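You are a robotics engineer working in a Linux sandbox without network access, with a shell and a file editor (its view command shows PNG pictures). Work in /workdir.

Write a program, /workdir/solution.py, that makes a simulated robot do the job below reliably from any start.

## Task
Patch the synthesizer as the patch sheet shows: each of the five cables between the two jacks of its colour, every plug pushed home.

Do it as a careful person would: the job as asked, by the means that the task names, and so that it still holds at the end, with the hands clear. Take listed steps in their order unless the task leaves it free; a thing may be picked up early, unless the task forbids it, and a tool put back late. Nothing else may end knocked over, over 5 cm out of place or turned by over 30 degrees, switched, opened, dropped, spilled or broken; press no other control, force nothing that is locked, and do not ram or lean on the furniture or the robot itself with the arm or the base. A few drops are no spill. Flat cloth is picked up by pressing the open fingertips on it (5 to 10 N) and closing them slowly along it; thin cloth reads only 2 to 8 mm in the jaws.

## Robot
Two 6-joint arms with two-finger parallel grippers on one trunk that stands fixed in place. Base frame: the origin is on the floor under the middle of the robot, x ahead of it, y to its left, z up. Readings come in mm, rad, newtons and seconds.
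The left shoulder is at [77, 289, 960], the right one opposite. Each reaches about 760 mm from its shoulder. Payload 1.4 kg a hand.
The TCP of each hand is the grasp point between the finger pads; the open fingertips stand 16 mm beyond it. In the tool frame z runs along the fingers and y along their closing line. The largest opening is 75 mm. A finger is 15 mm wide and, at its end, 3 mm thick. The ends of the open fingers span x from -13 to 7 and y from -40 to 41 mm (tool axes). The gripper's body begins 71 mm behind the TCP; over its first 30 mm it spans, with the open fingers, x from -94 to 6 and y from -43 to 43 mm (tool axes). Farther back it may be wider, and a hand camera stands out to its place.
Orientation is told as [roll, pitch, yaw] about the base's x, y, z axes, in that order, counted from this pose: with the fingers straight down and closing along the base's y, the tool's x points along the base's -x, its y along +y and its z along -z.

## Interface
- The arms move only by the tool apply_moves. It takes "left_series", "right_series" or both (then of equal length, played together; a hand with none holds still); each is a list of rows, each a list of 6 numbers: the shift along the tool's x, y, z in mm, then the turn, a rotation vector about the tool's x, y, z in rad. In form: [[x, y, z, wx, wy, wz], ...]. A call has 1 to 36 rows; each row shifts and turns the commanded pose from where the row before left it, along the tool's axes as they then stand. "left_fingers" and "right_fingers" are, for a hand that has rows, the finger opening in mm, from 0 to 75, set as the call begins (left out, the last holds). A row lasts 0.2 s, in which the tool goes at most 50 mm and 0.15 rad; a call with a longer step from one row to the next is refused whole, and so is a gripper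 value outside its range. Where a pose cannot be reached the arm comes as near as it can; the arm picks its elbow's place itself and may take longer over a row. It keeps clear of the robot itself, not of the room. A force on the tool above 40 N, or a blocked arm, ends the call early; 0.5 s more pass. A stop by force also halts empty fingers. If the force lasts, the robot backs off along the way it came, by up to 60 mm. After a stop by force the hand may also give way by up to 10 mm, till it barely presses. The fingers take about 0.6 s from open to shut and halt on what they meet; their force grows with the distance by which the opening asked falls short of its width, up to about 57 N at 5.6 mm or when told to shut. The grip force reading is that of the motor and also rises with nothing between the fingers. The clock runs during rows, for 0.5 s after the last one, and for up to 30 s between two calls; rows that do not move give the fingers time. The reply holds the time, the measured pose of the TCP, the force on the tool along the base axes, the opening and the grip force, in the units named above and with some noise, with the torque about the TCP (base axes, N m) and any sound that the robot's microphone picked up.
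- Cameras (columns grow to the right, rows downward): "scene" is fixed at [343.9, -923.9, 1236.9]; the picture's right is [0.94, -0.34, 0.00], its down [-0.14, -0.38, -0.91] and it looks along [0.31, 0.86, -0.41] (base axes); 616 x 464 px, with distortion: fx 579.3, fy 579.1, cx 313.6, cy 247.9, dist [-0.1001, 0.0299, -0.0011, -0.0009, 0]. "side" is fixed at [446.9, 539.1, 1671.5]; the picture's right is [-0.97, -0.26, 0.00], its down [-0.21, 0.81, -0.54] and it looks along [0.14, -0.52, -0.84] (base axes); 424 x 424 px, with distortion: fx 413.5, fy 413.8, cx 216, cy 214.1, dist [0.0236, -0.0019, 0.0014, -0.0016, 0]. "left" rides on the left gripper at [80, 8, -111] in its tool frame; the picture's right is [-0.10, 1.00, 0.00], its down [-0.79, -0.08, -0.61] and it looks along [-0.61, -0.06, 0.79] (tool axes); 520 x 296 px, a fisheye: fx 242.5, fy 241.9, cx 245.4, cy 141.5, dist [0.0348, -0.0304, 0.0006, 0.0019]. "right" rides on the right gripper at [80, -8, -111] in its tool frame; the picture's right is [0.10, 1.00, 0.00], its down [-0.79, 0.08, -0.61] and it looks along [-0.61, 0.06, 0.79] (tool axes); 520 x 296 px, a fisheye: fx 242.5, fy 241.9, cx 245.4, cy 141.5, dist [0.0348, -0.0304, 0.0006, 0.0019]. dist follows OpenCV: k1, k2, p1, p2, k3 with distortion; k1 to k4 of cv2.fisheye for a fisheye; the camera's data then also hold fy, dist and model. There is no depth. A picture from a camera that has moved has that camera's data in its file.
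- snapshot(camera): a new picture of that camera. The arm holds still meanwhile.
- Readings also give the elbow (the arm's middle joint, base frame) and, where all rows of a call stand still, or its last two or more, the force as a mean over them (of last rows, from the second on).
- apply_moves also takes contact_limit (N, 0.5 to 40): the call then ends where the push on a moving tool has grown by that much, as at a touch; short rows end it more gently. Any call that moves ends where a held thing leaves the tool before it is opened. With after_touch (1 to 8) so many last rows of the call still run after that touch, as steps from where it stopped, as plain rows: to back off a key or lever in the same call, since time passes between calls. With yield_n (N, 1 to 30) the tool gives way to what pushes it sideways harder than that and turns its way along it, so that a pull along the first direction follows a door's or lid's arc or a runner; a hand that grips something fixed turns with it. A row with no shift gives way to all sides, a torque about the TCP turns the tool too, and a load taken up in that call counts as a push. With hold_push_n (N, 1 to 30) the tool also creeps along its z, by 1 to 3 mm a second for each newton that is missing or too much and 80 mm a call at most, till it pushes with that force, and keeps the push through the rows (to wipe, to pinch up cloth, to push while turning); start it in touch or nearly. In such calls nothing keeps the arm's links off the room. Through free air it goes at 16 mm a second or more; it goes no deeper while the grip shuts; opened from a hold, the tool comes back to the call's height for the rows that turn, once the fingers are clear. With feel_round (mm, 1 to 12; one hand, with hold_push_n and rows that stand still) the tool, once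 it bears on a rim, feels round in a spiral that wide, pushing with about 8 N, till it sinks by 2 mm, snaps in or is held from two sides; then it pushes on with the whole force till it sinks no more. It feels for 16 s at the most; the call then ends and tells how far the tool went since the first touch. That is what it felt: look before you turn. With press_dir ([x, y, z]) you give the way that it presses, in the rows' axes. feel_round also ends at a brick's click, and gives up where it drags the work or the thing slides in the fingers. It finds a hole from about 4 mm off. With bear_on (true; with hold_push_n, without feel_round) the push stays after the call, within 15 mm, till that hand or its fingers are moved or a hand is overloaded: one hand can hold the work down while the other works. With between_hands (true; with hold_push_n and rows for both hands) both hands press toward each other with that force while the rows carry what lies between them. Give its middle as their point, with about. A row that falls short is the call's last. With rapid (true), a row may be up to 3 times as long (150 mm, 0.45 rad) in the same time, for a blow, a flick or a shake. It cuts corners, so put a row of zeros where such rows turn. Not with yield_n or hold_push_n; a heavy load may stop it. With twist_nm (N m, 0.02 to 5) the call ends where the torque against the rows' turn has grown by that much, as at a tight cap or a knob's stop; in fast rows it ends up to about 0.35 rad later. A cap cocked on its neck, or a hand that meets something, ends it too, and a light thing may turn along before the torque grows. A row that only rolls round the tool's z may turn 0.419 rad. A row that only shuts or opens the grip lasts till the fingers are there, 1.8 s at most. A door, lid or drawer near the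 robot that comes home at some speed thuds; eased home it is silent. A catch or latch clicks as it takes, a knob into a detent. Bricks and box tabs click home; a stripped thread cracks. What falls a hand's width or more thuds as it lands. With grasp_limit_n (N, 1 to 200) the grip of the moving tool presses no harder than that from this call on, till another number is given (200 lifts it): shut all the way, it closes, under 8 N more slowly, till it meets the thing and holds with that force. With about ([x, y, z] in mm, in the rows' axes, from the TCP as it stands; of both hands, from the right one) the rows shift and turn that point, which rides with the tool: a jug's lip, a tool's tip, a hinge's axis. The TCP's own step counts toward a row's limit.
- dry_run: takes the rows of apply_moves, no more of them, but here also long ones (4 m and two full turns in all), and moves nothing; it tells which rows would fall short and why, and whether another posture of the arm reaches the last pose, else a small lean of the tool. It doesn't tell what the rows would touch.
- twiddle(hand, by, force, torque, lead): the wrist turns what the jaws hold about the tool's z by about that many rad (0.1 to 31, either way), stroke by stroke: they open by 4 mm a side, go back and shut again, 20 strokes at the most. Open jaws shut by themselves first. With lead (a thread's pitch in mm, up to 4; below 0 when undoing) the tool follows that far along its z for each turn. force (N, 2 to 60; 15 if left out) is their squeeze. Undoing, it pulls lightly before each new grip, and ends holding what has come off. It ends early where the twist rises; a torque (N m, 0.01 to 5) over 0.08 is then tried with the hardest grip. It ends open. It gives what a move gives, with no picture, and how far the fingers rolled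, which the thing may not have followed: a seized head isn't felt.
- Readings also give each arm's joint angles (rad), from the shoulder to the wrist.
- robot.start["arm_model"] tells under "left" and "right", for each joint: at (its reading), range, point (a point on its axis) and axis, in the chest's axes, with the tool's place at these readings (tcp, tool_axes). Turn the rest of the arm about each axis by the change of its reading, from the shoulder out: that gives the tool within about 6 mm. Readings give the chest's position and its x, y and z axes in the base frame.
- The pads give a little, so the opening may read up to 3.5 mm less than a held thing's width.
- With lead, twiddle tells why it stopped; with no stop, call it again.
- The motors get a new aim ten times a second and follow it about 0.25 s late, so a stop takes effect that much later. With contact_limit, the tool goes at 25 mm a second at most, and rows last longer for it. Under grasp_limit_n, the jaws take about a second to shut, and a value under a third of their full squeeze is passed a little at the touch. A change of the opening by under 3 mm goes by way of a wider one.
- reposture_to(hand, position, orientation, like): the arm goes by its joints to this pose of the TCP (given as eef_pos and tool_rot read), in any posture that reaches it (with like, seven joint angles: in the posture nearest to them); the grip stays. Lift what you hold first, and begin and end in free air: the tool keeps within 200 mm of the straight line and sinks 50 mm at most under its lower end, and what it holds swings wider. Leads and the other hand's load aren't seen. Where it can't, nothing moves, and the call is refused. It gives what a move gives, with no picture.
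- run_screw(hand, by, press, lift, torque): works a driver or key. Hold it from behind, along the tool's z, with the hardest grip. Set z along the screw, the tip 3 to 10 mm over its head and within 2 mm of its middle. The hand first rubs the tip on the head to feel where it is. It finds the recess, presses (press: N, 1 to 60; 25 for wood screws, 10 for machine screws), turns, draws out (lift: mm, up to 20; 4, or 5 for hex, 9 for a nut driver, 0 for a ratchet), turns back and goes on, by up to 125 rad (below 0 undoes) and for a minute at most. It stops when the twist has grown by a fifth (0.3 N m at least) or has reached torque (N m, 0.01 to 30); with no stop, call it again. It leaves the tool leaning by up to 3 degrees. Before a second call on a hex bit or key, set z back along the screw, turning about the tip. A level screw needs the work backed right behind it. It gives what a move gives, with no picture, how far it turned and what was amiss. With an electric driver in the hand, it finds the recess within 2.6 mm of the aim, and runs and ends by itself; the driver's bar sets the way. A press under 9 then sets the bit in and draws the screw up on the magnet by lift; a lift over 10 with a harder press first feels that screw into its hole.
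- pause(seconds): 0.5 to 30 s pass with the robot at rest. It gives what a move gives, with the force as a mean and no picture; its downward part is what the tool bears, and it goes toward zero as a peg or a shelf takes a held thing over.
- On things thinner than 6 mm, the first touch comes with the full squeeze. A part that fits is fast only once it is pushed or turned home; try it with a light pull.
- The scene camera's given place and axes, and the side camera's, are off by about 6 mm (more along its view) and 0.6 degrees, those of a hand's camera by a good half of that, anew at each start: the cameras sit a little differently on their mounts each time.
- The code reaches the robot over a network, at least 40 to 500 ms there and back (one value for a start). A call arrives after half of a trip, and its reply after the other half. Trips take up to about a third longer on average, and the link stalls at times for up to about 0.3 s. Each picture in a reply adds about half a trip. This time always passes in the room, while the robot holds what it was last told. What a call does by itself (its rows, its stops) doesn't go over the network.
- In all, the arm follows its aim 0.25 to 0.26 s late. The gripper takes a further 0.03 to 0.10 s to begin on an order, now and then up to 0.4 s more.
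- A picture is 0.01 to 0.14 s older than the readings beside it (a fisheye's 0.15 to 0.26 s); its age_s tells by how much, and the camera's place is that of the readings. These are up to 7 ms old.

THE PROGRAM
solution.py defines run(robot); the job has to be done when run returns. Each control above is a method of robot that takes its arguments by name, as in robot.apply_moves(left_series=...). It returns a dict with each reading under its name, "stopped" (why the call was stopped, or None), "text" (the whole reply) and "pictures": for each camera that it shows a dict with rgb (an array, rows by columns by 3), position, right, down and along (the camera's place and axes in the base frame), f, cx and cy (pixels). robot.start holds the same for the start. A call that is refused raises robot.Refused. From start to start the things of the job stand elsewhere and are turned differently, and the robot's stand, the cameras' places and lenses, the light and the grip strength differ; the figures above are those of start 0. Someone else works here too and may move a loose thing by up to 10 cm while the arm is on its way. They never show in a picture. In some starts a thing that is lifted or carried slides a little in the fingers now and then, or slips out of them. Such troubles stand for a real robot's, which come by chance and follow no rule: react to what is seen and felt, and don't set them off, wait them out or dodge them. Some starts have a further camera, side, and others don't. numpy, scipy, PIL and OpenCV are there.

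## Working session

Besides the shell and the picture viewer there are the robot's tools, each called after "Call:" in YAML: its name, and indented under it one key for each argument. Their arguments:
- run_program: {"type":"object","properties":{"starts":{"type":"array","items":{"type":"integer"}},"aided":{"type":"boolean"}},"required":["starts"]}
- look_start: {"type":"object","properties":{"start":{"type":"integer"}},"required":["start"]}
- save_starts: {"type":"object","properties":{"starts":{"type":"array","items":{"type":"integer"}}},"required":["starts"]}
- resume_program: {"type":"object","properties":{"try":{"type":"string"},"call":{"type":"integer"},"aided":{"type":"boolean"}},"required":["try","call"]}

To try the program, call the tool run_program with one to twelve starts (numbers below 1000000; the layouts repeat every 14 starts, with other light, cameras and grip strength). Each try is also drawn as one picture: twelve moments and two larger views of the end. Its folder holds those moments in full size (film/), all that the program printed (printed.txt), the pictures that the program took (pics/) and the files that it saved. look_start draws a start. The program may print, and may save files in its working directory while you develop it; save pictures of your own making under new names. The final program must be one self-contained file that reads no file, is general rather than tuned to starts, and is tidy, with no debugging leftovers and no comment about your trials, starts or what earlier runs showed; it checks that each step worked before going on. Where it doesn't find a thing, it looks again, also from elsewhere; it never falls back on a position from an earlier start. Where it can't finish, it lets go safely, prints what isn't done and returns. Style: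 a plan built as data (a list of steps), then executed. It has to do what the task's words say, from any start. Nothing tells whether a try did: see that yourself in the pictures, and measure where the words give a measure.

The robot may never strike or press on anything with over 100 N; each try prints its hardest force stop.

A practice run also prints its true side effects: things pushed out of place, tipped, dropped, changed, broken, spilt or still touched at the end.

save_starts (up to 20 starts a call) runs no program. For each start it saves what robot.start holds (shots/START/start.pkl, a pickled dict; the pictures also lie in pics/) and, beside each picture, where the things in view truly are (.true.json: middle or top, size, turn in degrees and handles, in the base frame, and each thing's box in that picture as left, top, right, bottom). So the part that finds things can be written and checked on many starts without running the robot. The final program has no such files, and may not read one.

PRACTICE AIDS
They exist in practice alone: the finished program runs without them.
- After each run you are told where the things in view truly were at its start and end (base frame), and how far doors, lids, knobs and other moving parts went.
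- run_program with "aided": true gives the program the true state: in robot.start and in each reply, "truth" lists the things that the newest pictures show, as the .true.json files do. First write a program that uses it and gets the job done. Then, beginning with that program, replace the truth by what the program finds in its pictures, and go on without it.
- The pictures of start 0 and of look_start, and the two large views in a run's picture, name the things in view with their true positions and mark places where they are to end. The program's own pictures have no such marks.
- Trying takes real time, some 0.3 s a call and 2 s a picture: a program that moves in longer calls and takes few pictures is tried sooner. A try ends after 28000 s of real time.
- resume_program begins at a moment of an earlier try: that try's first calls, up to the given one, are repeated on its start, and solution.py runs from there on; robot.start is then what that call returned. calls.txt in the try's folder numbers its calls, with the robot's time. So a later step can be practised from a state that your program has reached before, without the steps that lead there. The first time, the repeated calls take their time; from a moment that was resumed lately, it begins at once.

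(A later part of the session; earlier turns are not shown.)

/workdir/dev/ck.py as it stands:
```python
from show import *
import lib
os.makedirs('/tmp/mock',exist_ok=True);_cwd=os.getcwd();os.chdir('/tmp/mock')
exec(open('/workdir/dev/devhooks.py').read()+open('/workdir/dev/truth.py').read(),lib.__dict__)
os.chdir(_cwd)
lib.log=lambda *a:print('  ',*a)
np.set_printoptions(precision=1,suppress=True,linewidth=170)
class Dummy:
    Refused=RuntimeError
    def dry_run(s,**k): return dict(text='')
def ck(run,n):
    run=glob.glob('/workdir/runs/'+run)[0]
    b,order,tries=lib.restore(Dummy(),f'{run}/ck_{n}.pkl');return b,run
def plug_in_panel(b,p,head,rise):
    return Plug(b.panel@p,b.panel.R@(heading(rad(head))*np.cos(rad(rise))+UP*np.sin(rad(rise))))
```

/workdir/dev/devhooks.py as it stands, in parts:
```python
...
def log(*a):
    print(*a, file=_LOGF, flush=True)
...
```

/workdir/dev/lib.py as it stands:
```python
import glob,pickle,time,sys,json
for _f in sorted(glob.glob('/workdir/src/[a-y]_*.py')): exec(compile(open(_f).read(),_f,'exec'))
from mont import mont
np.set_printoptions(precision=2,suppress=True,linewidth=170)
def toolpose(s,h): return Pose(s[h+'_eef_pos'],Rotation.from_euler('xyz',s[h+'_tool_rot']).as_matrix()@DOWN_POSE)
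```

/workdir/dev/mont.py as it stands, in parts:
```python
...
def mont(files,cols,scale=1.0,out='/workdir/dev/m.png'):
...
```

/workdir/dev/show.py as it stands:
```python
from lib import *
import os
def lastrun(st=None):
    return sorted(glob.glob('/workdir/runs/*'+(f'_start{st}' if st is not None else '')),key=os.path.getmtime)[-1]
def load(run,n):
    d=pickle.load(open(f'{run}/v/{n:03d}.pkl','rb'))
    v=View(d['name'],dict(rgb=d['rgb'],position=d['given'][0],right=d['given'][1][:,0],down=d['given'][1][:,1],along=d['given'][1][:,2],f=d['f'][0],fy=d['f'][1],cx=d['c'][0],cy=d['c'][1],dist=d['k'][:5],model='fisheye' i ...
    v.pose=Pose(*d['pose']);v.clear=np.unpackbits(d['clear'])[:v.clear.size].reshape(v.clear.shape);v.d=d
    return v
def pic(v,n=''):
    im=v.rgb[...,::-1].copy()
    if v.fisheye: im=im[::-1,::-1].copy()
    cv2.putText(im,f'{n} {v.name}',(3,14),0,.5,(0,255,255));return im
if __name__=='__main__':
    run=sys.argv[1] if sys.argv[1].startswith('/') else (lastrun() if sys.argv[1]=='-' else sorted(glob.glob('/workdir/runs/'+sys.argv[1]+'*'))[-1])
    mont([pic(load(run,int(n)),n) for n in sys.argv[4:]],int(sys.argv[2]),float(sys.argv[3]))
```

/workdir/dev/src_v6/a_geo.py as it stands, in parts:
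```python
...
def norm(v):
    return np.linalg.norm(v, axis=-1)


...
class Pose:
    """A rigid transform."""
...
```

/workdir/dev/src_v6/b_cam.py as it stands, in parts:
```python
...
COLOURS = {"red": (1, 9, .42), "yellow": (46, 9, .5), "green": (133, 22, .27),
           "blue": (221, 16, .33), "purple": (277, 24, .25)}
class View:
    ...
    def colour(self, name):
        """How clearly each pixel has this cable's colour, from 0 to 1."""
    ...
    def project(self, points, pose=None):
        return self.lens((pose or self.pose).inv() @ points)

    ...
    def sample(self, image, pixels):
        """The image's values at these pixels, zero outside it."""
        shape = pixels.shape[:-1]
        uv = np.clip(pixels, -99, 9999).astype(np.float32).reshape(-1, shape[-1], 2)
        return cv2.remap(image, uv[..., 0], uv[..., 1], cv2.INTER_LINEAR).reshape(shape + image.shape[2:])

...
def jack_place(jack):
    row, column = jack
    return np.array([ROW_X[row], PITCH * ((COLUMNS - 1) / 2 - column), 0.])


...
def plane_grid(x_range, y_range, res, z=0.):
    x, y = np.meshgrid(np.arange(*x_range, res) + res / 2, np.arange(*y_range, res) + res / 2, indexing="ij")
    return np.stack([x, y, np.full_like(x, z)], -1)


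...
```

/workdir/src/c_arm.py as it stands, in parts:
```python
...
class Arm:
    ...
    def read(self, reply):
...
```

```bash
cd /workdir; cat > dev/t74.py <<'E'
import re,glob,collections
rows=[]
for f in sorted(glob.glob('/workdir/runs/02[0-3]_*/log.txt')):
    txt=open(f).read()
    for seg in txt.split('========= ')[1:]:
        name=seg.split('\n')[0]
        ev=[]
        for l in seg.split('\n'):
            m=re.match(r'push (\d+) tip \[(.*?)\] \[(.*?)\] (\d)',l)
            if m: ev.append(('p',int(m[1]),[float(x) for x in m[2].split()],[float(x) for x in m[3].split()],int(m[4])))
            if l.startswith('regrip'): ev.append(('r',))
        if not ev: continue
        rounds=sum(1 for i,e in enumerate(ev) if e[0]=='p' and e[1]==5)
        ps=[e for e in ev if e[0]=='p'];last=ps[-1]
        rows.append((f.split('/')[-2],name,rounds,last[1],last[2][2],last[3][2],last[4],max(p[3][2] for p in ps)))
print(len(rows))
print(collections.Counter((r[2],r[3],r[6]) for r in rows))
for r in rows:
    if r[7]>16 or not r[6] or r[2]>2: print(r)
E
python dev/t74.py; cat dev/t69.py | head -50; cat dev/crop.py
```

```text
159
Counter({(1, 11, 1): 32, (1, 14, 1): 31, (2, 11, 1): 23, (2, 14, 1): 20, (1, 17, 1): 13, (2, 8, 1): 9, (1, 8, 1): 6, (2, 5, 1): 5, (2, 17, 1): 5, (1, 17, 0): 4, (3, 14, 1): 2, (1, 5, 1): 2, (4, 11, 0): 1, (2, 14, 0): 1, (4, 5, 0): 1, (4, 20, 0): 1, (2, 11, 0): 1, (3, 17, 1): 1, (1, 5, 0): 1})
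('020_start28', 'a purple plug into IN jack 6', 2, 5, -14.1, 7.1, 1, 19.4)
('020_start29', 'a red plug into OUT jack 2', 3, 14, -18.0, 8.0, 1, 22.0)
('020_start30', 'a yellow plug into IN jack 1', 2, 8, -16.5, 8.4, 1, 18.7)
('020_start33', 'a yellow plug into IN jack 1', 1, 17, -22.1, 17.6, 1, 17.6)
('020_start34', 'a green plug into IN jack 4', 1, 17, -21.0, 16.8, 1, 16.8)
('020_start36', 'a blue plug into IN jack 5', 4, 11, -13.4, 19.1, 0, 24.4)
('020_start36', 'a blue plug into OUT jack 4', 1, 11, -17.5, 18.8, 1, 18.8)
('020_start36', 'a purple plug into IN jack 6', 2, 14, -10.7, 8.9, 0, 8.9)
('020_start36', 'a purple plug into IN jack 6', 4, 5, -12.8, 14.4, 0, 15.2)
('020_start37', 'a purple plug into IN jack 6', 2, 14, -19.6, 16.2, 1, 16.2)
('020_start37', 'a red plug into IN jack 3', 2, 11, -20.7, 9.8, 1, 17.9)
('020_start38', 'a purple plug into IN jack 6', 1, 17, -62.3, 0.5, 0, 1.8)
('020_start39', 'a purple plug into IN jack 6', 1, 8, -16.7, 19.0, 1, 19.0)
('020_start39', 'a purple plug into OUT jack 3', 2, 5, -20.8, 7.0, 1, 20.9)
('020_start41', 'a green plug into IN jack 4', 2, 17, -20.2, 16.6, 1, 16.6)
('020_start41', 'a purple plug into IN jack 6', 2, 11, -15.4, 6.5, 1, 18.3)
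('022_start43', 'a green plug into IN jack 4', 4, 20, -21.7, 23.1, 0, 23.1)
('022_start43', 'a green plug into IN jack 4', 2, 17, -18.5, 23.3, 1, 23.3)
('022_start50', 'a purple plug into IN jack 6', 2, 11, -10.2, 8.8, 0, 8.8)
('022_start50', 'a blue plug into OUT jack 4', 1, 17, -17.0, 16.1, 0, 16.1)
('022_start50', 'a green plug into OUT jack 5', 3, 14, -24.0, 8.5, 1, 20.7)
('022_start52', 'a blue plug into OUT jack 4', 1, 17, -19.5, 13.2, 0, 14.4)
('022_start52', 'a green plug into IN jack 4', 1, 17, -22.4, 16.6, 1, 16.6)
('022_start68', 'a purple plug into OUT jack 3', 3, 17, -13.4, 10.0, 1, 13.4)
('022_start68', 'a yellow plug into OUT jack 1', 1, 17, -11.0, 8.5, 0, 8.5)
('022_start68', 'a yellow plug into IN jack 1', 1, 5, -15.3, 6.8, 0, 6.8)
from ck import *
import re
num=lambda s:[float(x) for x in re.findall(r'-?\d+\.?\d*(?:e[-+]?\d+)?',s)]
for run in sorted(glob.glob('/workdir/runs/'+sys.argv[1])):
    out=[];cur=None
    for l in open(run+'/log.txt'):
        m=re.match(r'\[pic (\d+) (\w+)',l)
        if m: pic=int(m.group(1))
        if l.startswith('====='): w=l.split();name=w[2][0]+w[-3][0]+w[-1];colour=w[2];cur=None
        if l.startswith('mouth turn'):
            if cur is None: cur=[run[-2:],name];out.append(cur)
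            cur.append('|')
        if l.startswith('hold ['):
            d=pickle.load(open(f'{run}/v/{pic:03d}.pkl','rb'));tool=Pose(*d['arms'][HANDS[d['name']=='left']]['pose'])
            T=[t for t in d['truth'] or [] if t['name']==colour+' patch plug' and norm(np.array(t['centre'])-tool.p)<35]
            fit,side=num(l.split('lean')[1])[:2];up=UP@tool.R;cmd=np.degrees(np.arctan2(-up[0],-up[2]))
            if T: cur.append(f"{fit:.0f}({fit-cmd:+.0f}:{T[0]['tilt']:.0f})")
        if l.startswith('enter tip') and cur: v=num(l[9:]);cur.append('+' if v[2]<-4.8 and v[5]<8 else '-')
        if l.startswith('TROUBLE') and cur: cur.append('T')
    for c in out:
        if 'T' in c or c.count('-')>1: print(' '.join(c)[:330])
from show import *
# crop.py RUN x y z half n...
run=sorted(glob.glob('/workdir/runs/'+sys.argv[1]+'*'))[-1];P=np.array(list(map(float,sys.argv[2:5])));half=int(sys.argv[5]);ims=[]
for n in sys.argv[6:]:
    v=load(run,int(n));u=v.project(Pose(*v.d['panel'])@P).astype(int)
    im=cv2.copyMakeBorder(v.rgb[...,::-1].copy(),200,200,200,200,0)[u[1]+200-half:u[1]+200+half,u[0]+200-half:u[0]+200+half]
    if v.fisheye: im=im[::-1,::-1].copy()
    im=cv2.resize(im,(400,400),interpolation=cv2.INTER_CUBIC);cv2.putText(im,f'{n} {v.name}',(3,14),0,.5,(0,255,255));ims.append(im)
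mont(ims,3,1.)
```

```bash
cd /workdir; sed -n 1,140p src/b_cam.py
```

```text
# ---------------------------------------------------------------- cameras

# Hue and its tolerance (degrees), and the least saturation, of each cable.
COLOURS = {"red": (1, 9, .42), "yellow": (46, 9, .5), "green": (133, 22, .27),
           "blue": (221, 16, .33), "purple": (277, 24, .25)}


class View:
    """A picture with its lens and its pose in the base frame (axes: right, down, along)."""

    def __init__(self, name, data):
        self.name, self.rgb = name, np.ascontiguousarray(data["rgb"])
        u, _, vt = np.linalg.svd(np.array([data["right"], data["down"], data["along"]], float).T)
        self.given = self.pose = Pose(data["position"], u @ vt)
        self.f = np.array([data["f"], data.get("fy", data["f"])], float)
        self.c = np.array([data["cx"], data["cy"]], float)
        self.k = np.r_[np.array(data.get("dist", []), float), np.zeros(5)]
        self.fisheye = data.get("model") == "fisheye"
        self.size = np.array(self.rgb.shape[1::-1])
        self.colours, self.grey = {}, np.ones(3)
        self.doubt, self.spread = 2.5, .006  # how far off it may be at the panel, and more for each mm from there
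        self.clear = np.ones(self.rgb.shape[:2], np.uint8)
        if self.fisheye:
            pixels = np.stack(np.meshgrid(*map(np.arange, self.size)), -1)
            self.clear[norm((pixels - self.c) / self.f) > 1.07] = 0

    def colour(self, name):
        """How clearly each pixel has this cable's colour, from 0 to 1."""
        if name not in self.colours:
            hue, tolerance, least = COLOURS[name]
            smooth = cv2.GaussianBlur(np.float32(self.rgb / self.grey / 255), (0, 0), 0.6)
            h, s, v = cv2.split(cv2.cvtColor(smooth, cv2.COLOR_RGB2HSV))
            off = abs((h - hue + 180) % 360 - 180) / tolerance
            value = np.clip(2.5 - 2 * off, 0, 1) * np.clip(.5 + (s - least) / .16, 0, 1) * np.clip(s * v / .04 - .7, 0, 1)
            strength = s * v * (value > .2)
            share = strength / (cv2.dilate(strength, np.ones((5, 5))) + 1e-6)
            self.colours[name] = value * np.clip(4 * share - .9, 0, 1)
        return self.colours[name]

    def cable_pixels(self):
        return (sum(self.colour(name) for name in COLOURS) > .4).astype(np.uint8)

    def lens(self, q):
        k = self.k
        if self.fisheye:
            r = np.hypot(q[..., 0], q[..., 1])
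            t = np.arctan2(r, q[..., 2])
            s = np.minimum(t * t, 2.)
            scale = t * (1 + s * (k[0] + s * (k[1] + s * (k[2] + s * k[3])))) / np.maximum(r, 1e-9)
            return q[..., :2] * scale[..., None] * self.f + self.c
        depth = np.maximum(q[..., 2], 1e-3)
        x, y = q[..., 0] / depth, q[..., 1] / depth
        s = np.minimum(x * x + y * y, 1.2)
        m = 1 + s * (k[0] + s * (k[1] + s * k[4]))
        return np.stack([x * m + 2 * k[2] * x * y + k[3] * (s + 2 * x * x),
                         y * m + k[2] * (s + 2 * y * y) + 2 * k[3] * x * y], -1) * self.f + self.c

    def project(self, points, pose=None):
        return self.lens((pose or self.pose).inv() @ points)

    def rays(self, pixels):
        pixels = np.asarray(pixels, float)
        n = (pixels - self.c) / self.f
        for _ in range(10):
            if self.fisheye:
                t = norm(n)[..., None]
                q = np.concatenate([n * np.sinc(t / np.pi), np.cos(t)], -1)
            else:
                q = np.concatenate([n, np.ones_like(n[..., :1])], -1)
            n = n + (pixels - self.lens(q)) / self.f
        return unit(q) @ self.pose.R.T

    def on_level(self, pixels, z):
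        rays = self.rays(pixels)
        return self.pose.p + rays * ((z - self.pose.p[2]) / np.minimum(rays[..., 2], -1e-3))[..., None]

    def sample(self, image, pixels):
        """The image's values at these pixels, zero outside it."""
        shape = pixels.shape[:-1]
        uv = np.clip(pixels, -99, 9999).astype(np.float32).reshape(-1, shape[-1], 2)
        return cv2.remap(image, uv[..., 0], uv[..., 1], cv2.INTER_LINEAR).reshape(shape + image.shape[2:])

    def hide(self, points, margin):
        """Mark what lies behind the hull of these points as not to be used."""
        local = self.pose.inv() @ np.reshape(points, (-1, 3))
        local = local[local[:, 2] > 0.15 * norm(local)]
        if len(local) > 2:
            hull = cv2.convexHull(np.round(np.clip(self.lens(local), -3000, 3000)).astype(np.int32))
            cv2.fillConvexPoly(self.clear, hull, 0)
            cv2.polylines(self.clear, [hull], True, 0, 2 * margin + 1)

    def hide_hand(self, tool, opening, margin):
        for side in (-1, 1):
            corners = finger_corners(side, opening)
            for i in range(len(corners) - 1):
                self.hide(tool @ corners[i:i + 2], margin)
        self.hide(tool @ list(itertools.product((-94, 7), (-64, 0, 64), (-60, -100))), margin)


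def pose_jacobian(view, pose, points):
    """Pixels of the points and their derivatives by Pose.nudged."""
    pixels = view.project(points, pose)
    steps = np.diag([.01, .01, .01, 1e-5, 1e-5, 1e-5])
    return pixels, np.stack([(view.project(points, pose.nudged(s)) - pixels) / s.sum() for s in steps], -1)


# ---------------------------------------------------------------- the synthesizer's panel

PITCH, COLUMNS, ROW_X = 48., 6, {"OUT": 0., "IN": -46.}
JACKS = list(itertools.product(ROW_X, range(COLUMNS)))
PANEL_HEIGHT = 51.5
STRIP = (-25., 16., 156.)
FACE_X, FACE_Y, FACE_RES = (-72., 42.), (-162., 162.), 0.5


def jack_place(jack):
    row, column = jack
    return np.array([ROW_X[row], PITCH * ((COLUMNS - 1) / 2 - column), 0.])


JACK_PLACES = np.array([jack_place(jack) for jack in JACKS])


def plane_grid(x_range, y_range, res, z=0.):
    x, y = np.meshgrid(np.arange(*x_range, res) + res / 2, np.arange(*y_range, res) + res / 2, indexing="ij")
    return np.stack([x, y, np.full_like(x, z)], -1)


def masked_correlation(image, seen, patch, least=0.5):
    """Normalised correlation of a patch with an image of which only some pixels count."""
    def slide(a, b):
        return cv2.matchTemplate(a.astype(np.float32), b.astype(np.float32), cv2.TM_CCORR)
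    ones, patch = np.ones_like(patch), patch - patch.mean()
    image = (image - (image * seen).sum() / max(seen.sum(), 1)) * seen
    n = np.maximum(slide(seen, ones), 1)
    si, sp = slide(image, ones), slide(seen, patch)
    spread_i = np.maximum(slide(image * image, ones) - si * si / n, 0) + 1e-4 * n
    spread_p = np.maximum(slide(seen, patch * patch) - sp * sp / n, 0) + 2e-3 * n
    score = (slide(image, patch) - si * sp / n) / np.sqrt(spread_i * spread_p)
```

```bash
cd /workdir; cat dev/show.py dev/ck.py; cat > dev/t75.py <<'E'
from show import *
import re
def near(views,panel,jack,radius=9):
    g=plane_grid((-radius,radius),(-radius,radius),1.).reshape(-1,3);g=g[norm(g)<radius]
    out={}
    for z in (2,6):
        pts=panel@(jack_place(jack)+g+[0,0,z])
        for c in COLOURS:
            seen=np.array([v.sample(v.clear,v.project(pts))>0 for v in views]);val=np.array([v.sample(v.colour(c),v.project(pts))>.4 for v in views])
            m=(val&seen).sum(0)>1
            m&=~(seen&~val).any(0)
            if m.sum()>2: out[c,z]=(int(m.sum()),round(float(norm(g[m]).min()),1))
    return out
for run in sorted(glob.glob('/workdir/runs/'+sys.argv[1])):
    atts=[];cur=None
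    for l in open(run+'/log.txt'):
        m=re.match(r'\[pic (\d+) (\w+)',l)
        if m: pic=int(m.group(1))
        if l.startswith('=====') and ' into ' in l: w=l.split();colour=w[2];jack=(w[-3],int(w[-1])-1);cur=None
        if l.startswith('mouth turn'): cur=dict(colour=colour,jack=jack,pics=[],ev=[]);atts.append(cur)
        if l.startswith('hold [') and cur: cur['pics'].append(pic)
        if l.startswith('enter tip') and cur: cur['ev'].append(l[10:].strip())
        if l.startswith('push ') and cur: cur['ev'].append(l.split()[1]+'!'*(l.strip()[-1]!='0'))
    for a in atts:
        if len(a['pics'])<2: continue
        views=[load(run,n) for n in a['pics'][:2]]
        o=near(views,Pose(*views[0].d['panel']),a['jack'])
        if o: print(run[-11:],a['colour'],a['jack'],a['pics'],o,' '.join(a['ev']))
    print(run,len(atts))
E
cd dev; python t75.py '02[0-3]_*'
```

```text
from lib import *
import os
def lastrun(st=None):
    return sorted(glob.glob('/workdir/runs/*'+(f'_start{st}' if st is not None else '')),key=os.path.getmtime)[-1]
def load(run,n):
    d=pickle.load(open(f'{run}/v/{n:03d}.pkl','rb'))
    v=View(d['name'],dict(rgb=d['rgb'],position=d['given'][0],right=d['given'][1][:,0],down=d['given'][1][:,1],along=d['given'][1][:,2],f=d['f'][0],fy=d['f'][1],cx=d['c'][0],cy=d['c'][1],dist=d['k'][:5],model='fisheye' if d['fisheye'] else 'radial'))
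    v.pose=Pose(*d['pose']);v.clear=np.unpackbits(d['clear'])[:v.clear.size].reshape(v.clear.shape);v.d=d
    return v
def pic(v,n=''):
    im=v.rgb[...,::-1].copy()
    if v.fisheye: im=im[::-1,::-1].copy()
    cv2.putText(im,f'{n} {v.name}',(3,14),0,.5,(0,255,255));return im
if __name__=='__main__':
    run=sys.argv[1] if sys.argv[1].startswith('/') else (lastrun() if sys.argv[1]=='-' else sorted(glob.glob('/workdir/runs/'+sys.argv[1]+'*'))[-1])
    mont([pic(load(run,int(n)),n) for n in sys.argv[4:]],int(sys.argv[2]),float(sys.argv[3]))
from show import *
import lib
os.makedirs('/tmp/mock',exist_ok=True);_cwd=os.getcwd();os.chdir('/tmp/mock')
exec(open('/workdir/dev/devhooks.py').read()+open('/workdir/dev/truth.py').read(),lib.__dict__)
os.chdir(_cwd)
lib.log=lambda *a:print('  ',*a)
np.set_printoptions(precision=1,suppress=True,linewidth=170)
class Dummy:
    Refused=RuntimeError
    def dry_run(s,**k): return dict(text='')
def ck(run,n):
    run=glob.glob('/workdir/runs/'+run)[0]
    b,order,tries=lib.restore(Dummy(),f'{run}/ck_{n}.pkl');return b,run
def plug_in_panel(b,p,head,rise):
    return Plug(b.panel@p,b.panel.R@(heading(rad(head))*np.cos(rad(rise))+UP*np.sin(rad(rise))))
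/workdir/runs/020_start28 11
/workdir/runs/020_start29 16
/workdir/runs/020_start30 26
/workdir/runs/020_start33 12
/workdir/runs/020_start34 20
/workdir/runs/020_start35 11
/workdir/runs/020_start36 18
/workdir/runs/020_start37 14
/workdir/runs/020_start38 23
/workdir/runs/020_start39 23
/workdir/runs/020_start41 11
020_start54 purple ('IN', 5) [103, 104, 105, 106] {('green', 2): (31, 2.5), ('green', 6): (42, 1.6)} 
020_start54 purple ('IN', 5) [113, 114] {('green', 2): (31, 3.8), ('green', 6): (22, 4.5)} 
020_start54 purple ('IN', 5) [121, 122, 123, 124, 125] {('green', 2): (22, 4.5), ('green', 6): (17, 4.7)} [ 0.7  2.1 -1.1] [-4.4 -2.1  8. ]
020_start54 purple ('IN', 5) [126, 127, 128, 129, 130] {('green', 2): (3, 7.9)} [3.3 3.3 0. ] [-3.9 -1.9 10.2]
020_start54 purple ('IN', 5) [131, 132, 133] {('green', 2): (5, 7.6), ('green', 6): (5, 7.9)} [ 2.2  1.1 -2.1] [-3.6 -1.7  7.1]
020_start54 purple ('IN', 5) [134, 135, 136, 137, 138] {('green', 2): (8, 6.7)} [ 1.3  2.1 -2.2] [-4.4 -1.9  9.2]
020_start54 purple ('IN', 5) [143, 144, 145, 146, 147] {('green', 2): (26, 4.5), ('green', 6): (3, 8.5)} [ 1.4  1.2 -2.3] [-3.9 -1.6  7.3]
020_start54 purple ('IN', 5) [154, 155, 156, 157] {('green', 2): (22, 5.5)} [ 2.   1.9 -1.3] [-7.2 -4.4 12.6]
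020_start54 purple ('IN', 5) [158, 159, 160, 161] {('green', 2): (3, 7.9)} [ 1.7  2.4 -2.2] [-5.8 -3.9 11.8]
/workdir/runs/020_start54 18
/workdir/runs/021_start54 0
022_start43 green ('IN', 3) [83, 84, 85, 86] {('blue', 2): (94, 0.7), ('blue', 6): (93, 1.6)} [-0.6  0.1 -8.8] [-2.5 -0.8  4.7] 5 5 8 11 14 17 5 8 11 14 17 5 8 11 14 17 20
/workdir/runs/022_start43 20
/workdir/runs/022_start50 29
022_start52 purple ('IN', 5) [352, 353, 354, 355] {('blue', 2): (26, 4.3), ('blue', 6): (23, 5.5)} [ 0.2  0.5 -6.6] [-1.4  0.   5. ] 5 8 11 14!
022_start52 purple ('IN', 5) [374, 375, 376, 377, 378] {('blue', 2): (24, 5.7), ('blue', 6): (13, 7.0)} [-0.7  1.3 -6.9] [0.9 0.  2.5] 5 8!
/workdir/runs/022_start52 18
022_start68 green ('IN', 3) [98, 99] {('blue', 2): (77, 1.6), ('blue', 6): (88, 1.6)} 
/workdir/runs/022_start68 23
/workdir/runs/023_start54 4
```

```bash
cd /workdir/dev; python - <<'E'
from show import *
ims=[]
for r,ns,jack in (('022_start43',(83,84,85),('IN',3)),('020_start54',(103,104,121),('IN',5)),('022_start68',(98,99,97),('IN',3))):
    for n in ns:
        v=load('/workdir/runs/'+r,n);u=v.project(Pose(*v.d['panel'])@jack_place(jack)).astype(int);half=80
        im=cv2.copyMakeBorder(v.rgb[...,::-1].copy(),200,200,200,200,0)[u[1]+200-half:u[1]+200+half,u[0]+200-half:u[0]+200+half]
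        if v.fisheye: im=im[::-1,::-1].copy()
        im=cv2.resize(im,(400,400),interpolation=cv2.INTER_CUBIC);cv2.putText(im,f'{r} {n} {v.name}',(3,14),0,.5,(0,255,255));ims.append(im)
mont(ims,3,1.)
E
```

```text
(no output)
```

View /workdir/dev/m.png

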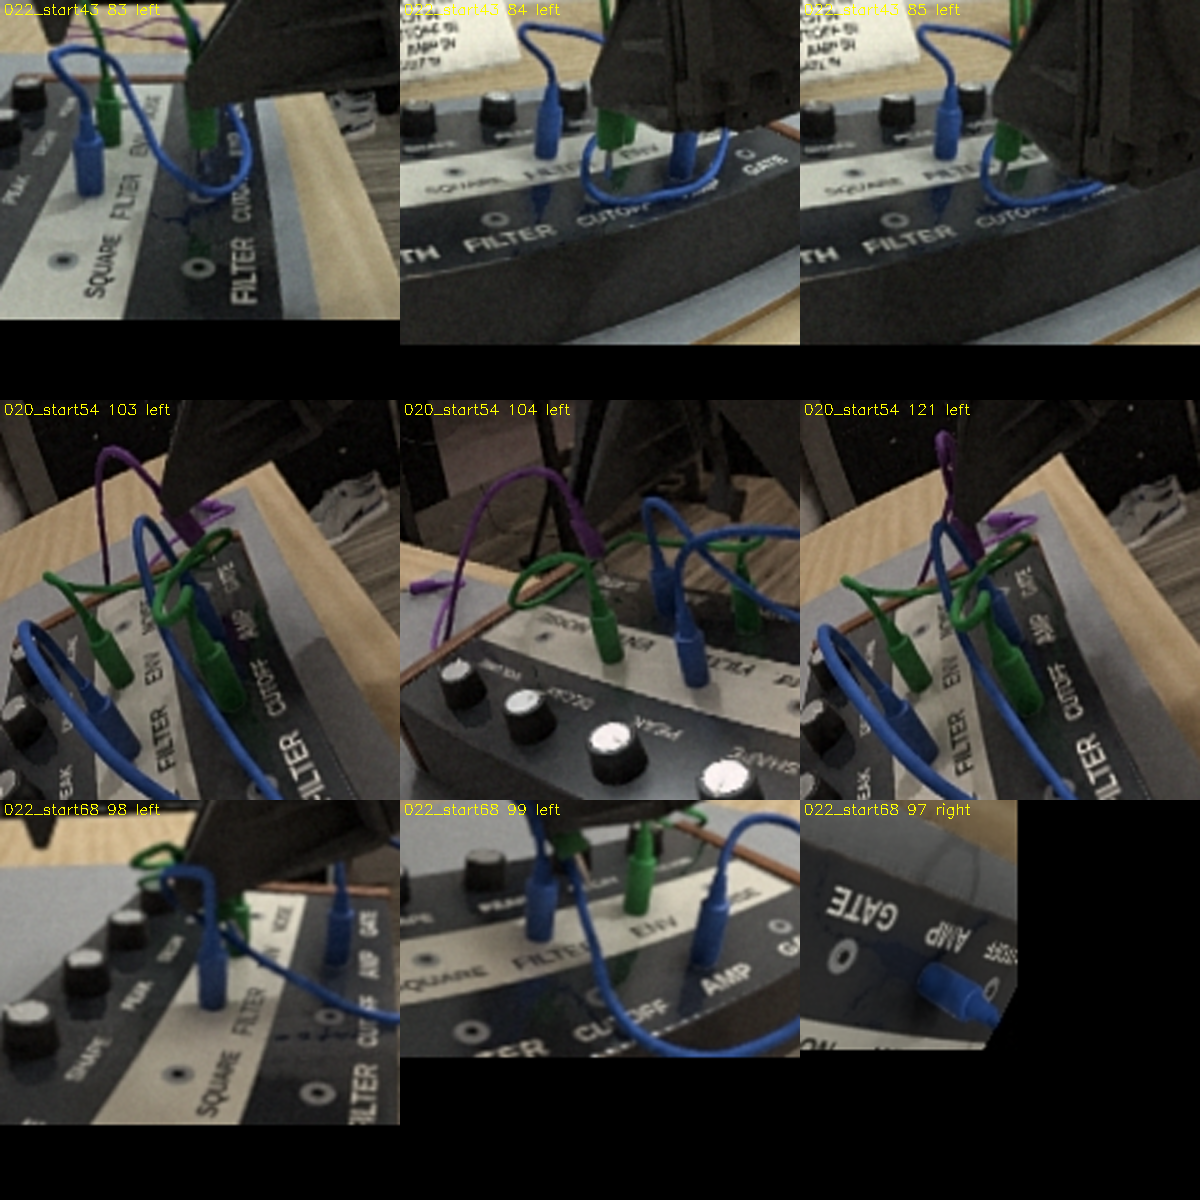

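```bash
cd /workdir; grep -l feel_round -r dev runs/*/solution.py 2>/dev/null | head -20; grep -h -B3 -A6 feel_round dev/exp*.py dev/src_v*/*.py | head -60; grep -rh "feel\|felt" runs/0{0,1}*/log.txt | head -20 | cut -c1-260
```

```text
dev/exp3.py
runs/008_start0/solution.py
    if p: log('   BLIND ERROR',p[0]-mouth.p-6*UP)
    down=[float(v) for v in -UP@arm.pose.R]
    arm.settle(at(2),1)
    arm.play([],rest=10,hold_push_n=_F[0],press_dir=down,feel_round=4);log(arm.reply['text'][-600:])
    p=held([other.hand]+cams);b.look(arm)
    arm.grip(NARROW+5,4)
    b.seated[jack]=colour
    arm.line(arm.aim@Pose([0,0,-25]),step=10);arm.line(arm.aim.shifted(50*UP-15*heading(azimuth(mouth.R[:,0]))),rest=2)
    b.look(arm);true_plugs(b,colour,[other.hand])
    b.park(other);b.park(arm)
  left t=85.0 rows=10 at=[511.6 112.4 812.2] err=[ -3.7   1.6 -18.1] F=[-2.1  1.4  8.3] w=10.6 {'hold_push_n': 15, 'press_dir': [0.964982659380708, 0.0018855103243865417, 0.26230690411301444], 'feel_round': 4} stopped in row 10 (left hand): it sank and bears a
  left t=168.9 rows=10 at=[517.1  62.8 828. ] err=[ 2.2  1.  -3.5] F=[-3.7  1.5  2.3] w=10.6 {'hold_push_n': 15, 'press_dir': [0.8544828856200251, -0.02087879235163422, 0.5190597983011331], 'feel_round': 4} stopped in row 10 (left hand): it sank and bears agai
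  right t=275.3 rows=10 at=[504.8 -87.4 825.9] err=[-8.5 -8.6 -5.1] F=[1.4 1.2 6.9] w=10.6 {'hold_push_n': 15, 'press_dir': [0.8710175827559549, 0.008674157850660844, 0.4911752533623361], 'feel_round': 4} None 
  right t=343.1 rows=10 at=[511.7 -36.4 810.7] err=[ -8.2  -3.  -21.4] F=[-3.  -1.3  2.4] w=10.8 {'hold_push_n': 15, 'press_dir': [0.9638652021660109, -0.00034716644682153435, 0.26639022416172276], 'feel_round': 4} stopped in row 10 (right hand): it sank and b
  right t=446.2 rows=10 at=[514.6  18.1 814.2] err=[ -1.7   3.6 -23.1] F=[5.8 1.1 5.8] w=9.7 {'hold_push_n': 15, 'press_dir': [0.8566145401547122, 0.011549112340465963, 0.5158276336138643], 'feel_round': 4} None 
  right t=519.3 rows=10 at=[ 459.8 -132.9  830.3] err=[-2.7  0.6  4.7] F=[-0.6  1.7  8.2] w=10.6 {'hold_push_n': 15, 'press_dir': [0.8859777774914382, -0.046891315520883714, 0.4613508234739074], 'feel_round': 4} None 
```

```bash
cd /workdir; sed -n 309,508p runs/022_start43/log.txt | grep "hold \|INHAND\|enter\|terms\|hidden\|mouth" | cut -c1-200
```

```text
   INHAND tip [21.8 -1.1 -5.7] model [23.8  0.  -2.7] lean 124.7 ERR [ 0.8 -0.8  3.6]
   INHAND tip [28.1 11.3 14.8] model [27.   0.  25.6] lean 86.2 ERR [-11.   -6.6   8.9]
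mouth turn 0.0 1.3469955903054067
   terms [82. 54. 63. 57.]
hold [27.1 -0.4 21. ] was [27.   0.  25.6] lean 57.6 side 0.4 [np.True_] from [ 17.5 192.3 125.8]
   INHAND tip [26.9 -7.  15.2] model [27.1 -0.4 21. ] lean 76.4 ERR [-4.9 -6.6  3.1]
   terms [73. 52. 65. 60.] [100.  34.  44.  47.]
hold [26.5 -1.  20.5] was [27.1 -0.4 21. ] lean 58.9 side 3.2 [np.True_, np.True_] from [-162.8  155.4  124.4]
   INHAND tip [27.7 -7.  15.7] model [26.5 -1.  20.5] lean 76.4 ERR [-4.8 -6.   1.4]
   terms [70. 51. 65. 61.] [95. 28. 22. 31.]
hold [26.5 -1.4 20.5] was [26.5 -1.  20.5] lean 58.9 side 3.5 [np.True_, np.True_] from [-162.8  155.   125. ]
   INHAND tip [ 25.9 -10.3  15.9] model [26.5 -1.4 20.5] lean 76.5 ERR [-3.7 -9.   2.4]
enter tip [ 0.3 -1.6 -4.4] [-5.1 -0.8  9.7]
mouth turn 0.0 1.4566936643918713
   terms [83. 51. 47. 41.]
hold [29.  -3.3 17.2] was [26.5 -1.4 20.5] lean 68.1 side 4.7 [np.True_] from [ 18.8 189.9 126.3]
   INHAND tip [26.8 -8.7 13.5] model [29.  -3.3 17.2] lean 79.1 ERR [-2.1 -5.6  3.4]
   terms [74. 39. 61. 46.] [100.  42.  50.  52.]
hold [28.1 -0.3 11.1] was [29.  -3.3 17.2] lean 84.5 side 7.6 [np.True_, np.True_] from [-159.3  120.8  124.2]
   INHAND tip [25.4 -8.7 13.9] model [28.1 -0.3 11.1] lean 79.1 ERR [ 3.7 -8.5  0.4]
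hidden
   terms [74. 39. 62. 46.] [98. 54. 40. 47.]
hold [28.  -0.5 11.4] was [28.1 -0.3 11.1] lean 83.8 side 7.9 [np.True_, np.True_] from [-180.3  154.7  123.8]
   INHAND tip [27.3 -8.4 11.4] model [28.  -0.5 11.4] lean 88.1 ERR [ 0.5 -7.9 -0.3]
enter tip [ 1.4 -0.2 -1.3] [-4.9 -0.8  6.1]
mouth turn 0.0 3.04767342913314
   terms [87. 43. 58. 66.]
hold [28.4 -0.9 12.5] was [28.  -0.5 11.4] lean 80.6 side 8.3 [np.True_] from [-12.6 191.3 125.4]
   INHAND tip [27.6 -7.3 11.5] model [28.4 -0.9 12.5] lean 87.9 ERR [-0.6 -6.5  0. ]
   terms [95. 41. 43. 66.] [87. 67. 39. 55.]
hold [28.8 -2.4 11.8] was [28.4 -0.9 12.5] lean 84.5 side 11.7 [np.True_, np.True_] from [-187.8  123.6  124. ]
   INHAND tip [27.6 -7.3 11.5] model [28.8 -2.4 11.8] lean 87.9 ERR [ 0.  -5.   0.5]
   terms [80. 35. 61. 65.] [88. 56. 40. 47.]
hold [28.  -3.4 11.8] was [28.8 -2.4 11.8] lean 85.0 side 12.0 [np.True_, np.True_] from [-187.9  123.6  124. ]
   INHAND tip [ 26.7 -10.7   9.9] model [28.  -3.4 11.8] lean 90.4 ERR [-1.4 -7.5  0. ]
hidden
   terms [79. 38. 60. 66.] [93. 52. 45. 46.]
hold [27.8 -3.7 12.2] was [28.  -3.4 11.8] lean 82.2 side 12.2 [np.True_, np.True_] from [-179.   128.1  124.7]
   INHAND tip [ 26.  -10.5  10. ] model [27.8 -3.7 12.2] lean 91.0 ERR [-1.6 -7.2  0.5]
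enter tip [ 1.4  0.7 -2. ] [-1.4 -0.7  6.3]
mouth turn 0.0 2.1272582182766677
   terms [97. 44. 54. 57.]
hold [29.1 -5.5 12.1] was [27.8 -3.7 12.2] lean 82.3 side 13.2 [np.True_] from [-12.8 190.2 126.3]
   INHAND tip [26.8 -9.2  9.6] model [29.1 -5.5 12.1] lean 90.7 ERR [-2.  -4.3  1.8]
   terms [96. 42. 54. 58.] [93. 68. 47. 40.]
hold [28.4 -4.2 11.8] was [29.1 -5.5 12.1] lean 83.5 side 15.5 [np.True_, np.True_] from [-188.3  120.6  122.8]
   INHAND tip [ 26.6 -10.1   9.5] model [28.4 -4.2 11.8] lean 90.7 ERR [-1.7 -6.4  0.8]
hidden
   terms [93. 39. 57. 57.] [89. 61. 18. 36.]
hold [28.  -4.  11.9] was [28.4 -4.2 11.8] lean 82.6 side 15.8 [np.True_, np.True_] from [-178.3  128.3  124.1]
   INHAND tip [ 24.3 -13.5   9.2] model [28.  -4.  11.9] lean 94.7 ERR [ -3.  -10.    1.3]
enter tip [ 1.  -0.9 -2.3] [-0.4 -0.8  5.3]
mouth turn -7.499999999999999 2.476958668552874
   terms [100.  40.  60.  63.]
hold [27.6 -4.  11.5] was [28.  -4.  11.9] lean 84.5 side 15.8 [np.True_] from [ 17.2 193.1 125.3]
   INHAND tip [ 25.6 -12.3   8.2] model [27.6 -4.  11.5] lean 95.2 ERR [-3.8 -8.3 -0.1]
   terms [99. 40. 61. 63.] [93. 71. 52. 41.]
hold [27.5 -3.6 11.5] was [27.6 -4.  11.5] lean 84.6 side 15.7 [np.True_, np.True_] from [-158.1  122.7  122.9]
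   INHAND tip [ 25.6 -12.3   8.2] model [27.5 -3.6 11.5] lean 95.2 ERR [-3.8 -8.7 -0.3]
hidden
   terms [99. 41. 61. 63.] [98. 60. 41. 38.]
hold [27.4 -3.2 11.5] was [27.5 -3.6 11.5] lean 84.6 side 15.6 [np.True_, np.True_] from [-178.5  153.8  123.3]
   INHAND tip [ 24.8 -11.7   9.3] model [27.4 -3.2 11.5] lean 93.9 ERR [-2.6 -8.8  0.4]
enter tip [ 1.8  1.2 -1.4] [-2.4 -1.4  5.9]
mouth turn -7.499999999999999 3.7435655369190597
   terms [100.  49.  44.  58.]
hold [28.3 -3.9 11.3] was [27.4 -3.2 11.5] lean 86.9 side 15.9 [np.True_] from [ 17.6 190.9 125.2]
   INHAND tip [ 25.7 -11.8   8.6] model [28.3 -3.9 11.3] lean 95.3 ERR [-3.1 -8.1  0.6]
   terms [95. 45. 52. 54.] [93. 69. 56. 50.]
hold [27.4 -2.6 12. ] was [28.3 -3.9 11.3] lean 84.7 side 14.8 [np.True_, np.True_] from [-158.5  121.   122. ]
   INHAND tip [ 25.7 -11.8   8.6] model [27.4 -2.6 12. ] lean 95.3 ERR [-4.  -9.1 -0.5]
hidden
   terms [95. 46. 51. 53.] [97. 57. 38. 43.]
hold [27.6 -3.1 12.2] was [27.4 -2.6 12. ] lean 84.0 side 14.7 [np.True_, np.True_] from [-178.8  154.1  124.2]
   INHAND tip [ 25.6 -12.3   8.9] model [27.6 -3.1 12.2] lean 93.8 ERR [-3.8 -9.1 -0.1]
enter tip [ 0.6  0.4 -4. ] [-4.  -2.1  6. ]
```

```bash
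cd /workdir/dev; sed -n 309,508p ../runs/022_start43/log.txt | grep "pic \|grasp\|relay" | cut -c1-150 | tr '\n' ' '; cat holdpics.py
```

```text
[pic 45 right] [pic 46 right] grasp right lean 120 roll 0 skew 0 bite 6.0 direct False cost 6.7 room 41.6 open 28.0 deeper 0.1 clutter 0/274 [pic 47 right]   right t=359.4 rows=7 at=[ 459.1 -347.5  759.1] err=[2.1 0.5 2.2] F=[-0.9 -3.5  5.9] w=10.6 {'grasp_limit_n': 10, 'right_fingers': 0.0} g=24.2    right t=361.1 rows=5 at=[ 448.1 -367.6  791.5] err=[-0.1 -0.3 -1.9] F=[ 0.4  0.1 -1.3] w=10.4 {'grasp_limit_n': 200} g=51.4  [pic 48 right]   right t=373.6 rows=4 at=[499.1 -50.1 828.5] err=[3.2 1.4 4. ] F=[ 0.3 -0.4  2.6] w=11.2 {'grasp_limit_n': 2} g=5.7    right t=379.5 rows=4 at=[492.8 -43.8 818.7] err=[ 8.4  2.5 13.5] F=[ 0.6 -1.7  6.2] w=10.6 {'grasp_limit_n': 200} g=57.3  [pic 49 right] [pic 50 left] [pic 51 left] [pic 52 left] [pic 53 left] [pic 54 left] [pic 55 left] [pic 56 left] [pic 57 left] [pic 58 left] [pic 59 left] [pic 60 left] [pic 61 left] [pic 62 left] [pic 63 left] [pic 64 left] [pic 65 left] [pic 66 left] [pic 67 left] [pic 68 left] # holdpics.py RUN pic... : crops round the holder's fingertips
from ck import *
run=glob.glob('/workdir/runs/'+sys.argv[1])[0];ims=[]
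for n in map(int,sys.argv[3:]):
    v=load(run,n);tool=Pose(*v.d['arms'][HANDS[v.name=='left']]['pose']);c=np.round(v.project(tool@np.array([8,0,14]))).astype(int);h=int(sys.argv[2]);K=180/h
    im=cv2.copyMakeBorder(v.rgb[...,::-1],200,200,200,200,0)[c[1]+200-h:c[1]+200+h,c[0]+200-h:c[0]+200+h]
    im=cv2.resize(im,None,fx=K,fy=K,interpolation=cv2.INTER_CUBIC)[::-1,::-1].copy();cv2.putText(im,f"p{n}",(3,14),0,.5,(0,255,255));ims.append(im)
mont(ims,4,1)
```

```bash
cd /workdir/dev; python holdpics.py 022_start43 40 50 51 53 54 56 57 66 67
```

```text
(no output)
```

View /workdir/dev/m.png

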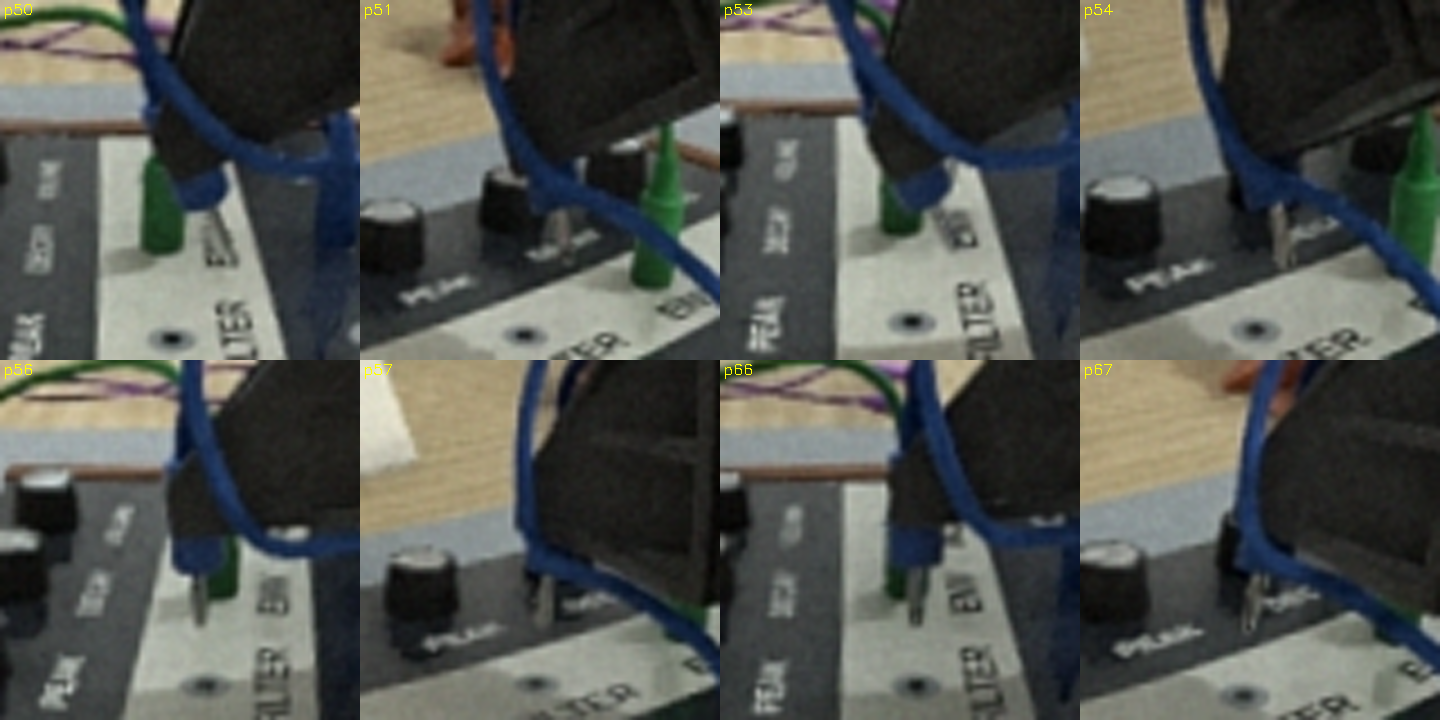

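```bash
cd /workdir/dev; cp -r ../src src_v7; cat > t76.py <<'E'
import re,glob,numpy as np
num=lambda s:[float(x) for x in re.findall(r'-?\d+\.?\d*(?:e[-+]?\d+)?',s)]
ok=[];bad=[]
for run in sorted(glob.glob('/workdir/runs/02[0-3]_*')):
    for l in open(run+'/log.txt'):
        if l.startswith('hold ['): h=num(l)
        if l.startswith('enter tip'):
            v=num(l[9:]);(ok if v[2]<-4.8 and v[5]<8 else bad).append([h[1],h[7],h[6],v[0],v[1],v[2],v[5]])
np.set_printoptions(precision=1,suppress=True)
for a in (ok,bad):
    a=np.array(a);print(len(a));print(np.percentile(a,[2,10,25,50,75,90,98],axis=0))
E
python t76.py; cat ed.py
```

```text
154
[[-3.1 -4.9 51.3 -1.8 -1.6 -9.7  0.2]
 [-2.  -2.8 61.5 -1.1 -0.8 -8.6  2.1]
 [-1.2 -1.3 69.5 -0.7 -0.5 -8.   2.8]
 [-0.2  0.4 76.5 -0.4 -0.  -7.3  3.3]
 [ 0.7  1.6 79.9  0.2  0.6 -6.5  4. ]
 [ 1.7  2.8 82.3  0.7  1.  -5.8  4.5]
 [ 2.9  4.  86.1  1.3  1.4 -5.3  5.5]]
112
[[-3.9 -6.7 50.7 -0.8 -2.8 -4.9  2.8]
 [-2.4 -3.6 62.3  0.3 -1.3 -4.   5.6]
 [-1.5 -1.8 67.8  0.7 -0.6 -3.2  6.3]
 [-0.3  0.8 76.8  1.3  0.3 -2.4  7.1]
 [ 1.1  3.  81.7  2.1  0.8 -1.8  8.4]
 [ 2.4  5.4 84.9  2.7  1.5 -1.1 10.2]
 [ 3.6 14.2 89.4  4.4  2.3  2.5 13.6]]
W='/workdir/src/'
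def sub(f,a,b):
    s=open(W+f).read(); assert s.count(a)==1,(f,s.count(a),a); open(W+f,'w').write(s.replace(a,b))
def swap(f,start,end,new):
    s=open(W+f).read(); i=s.index(start); j=s.index(end,i+1) if end else len(s); open(W+f,'w').write(s[:i]+new+s[j:])
```

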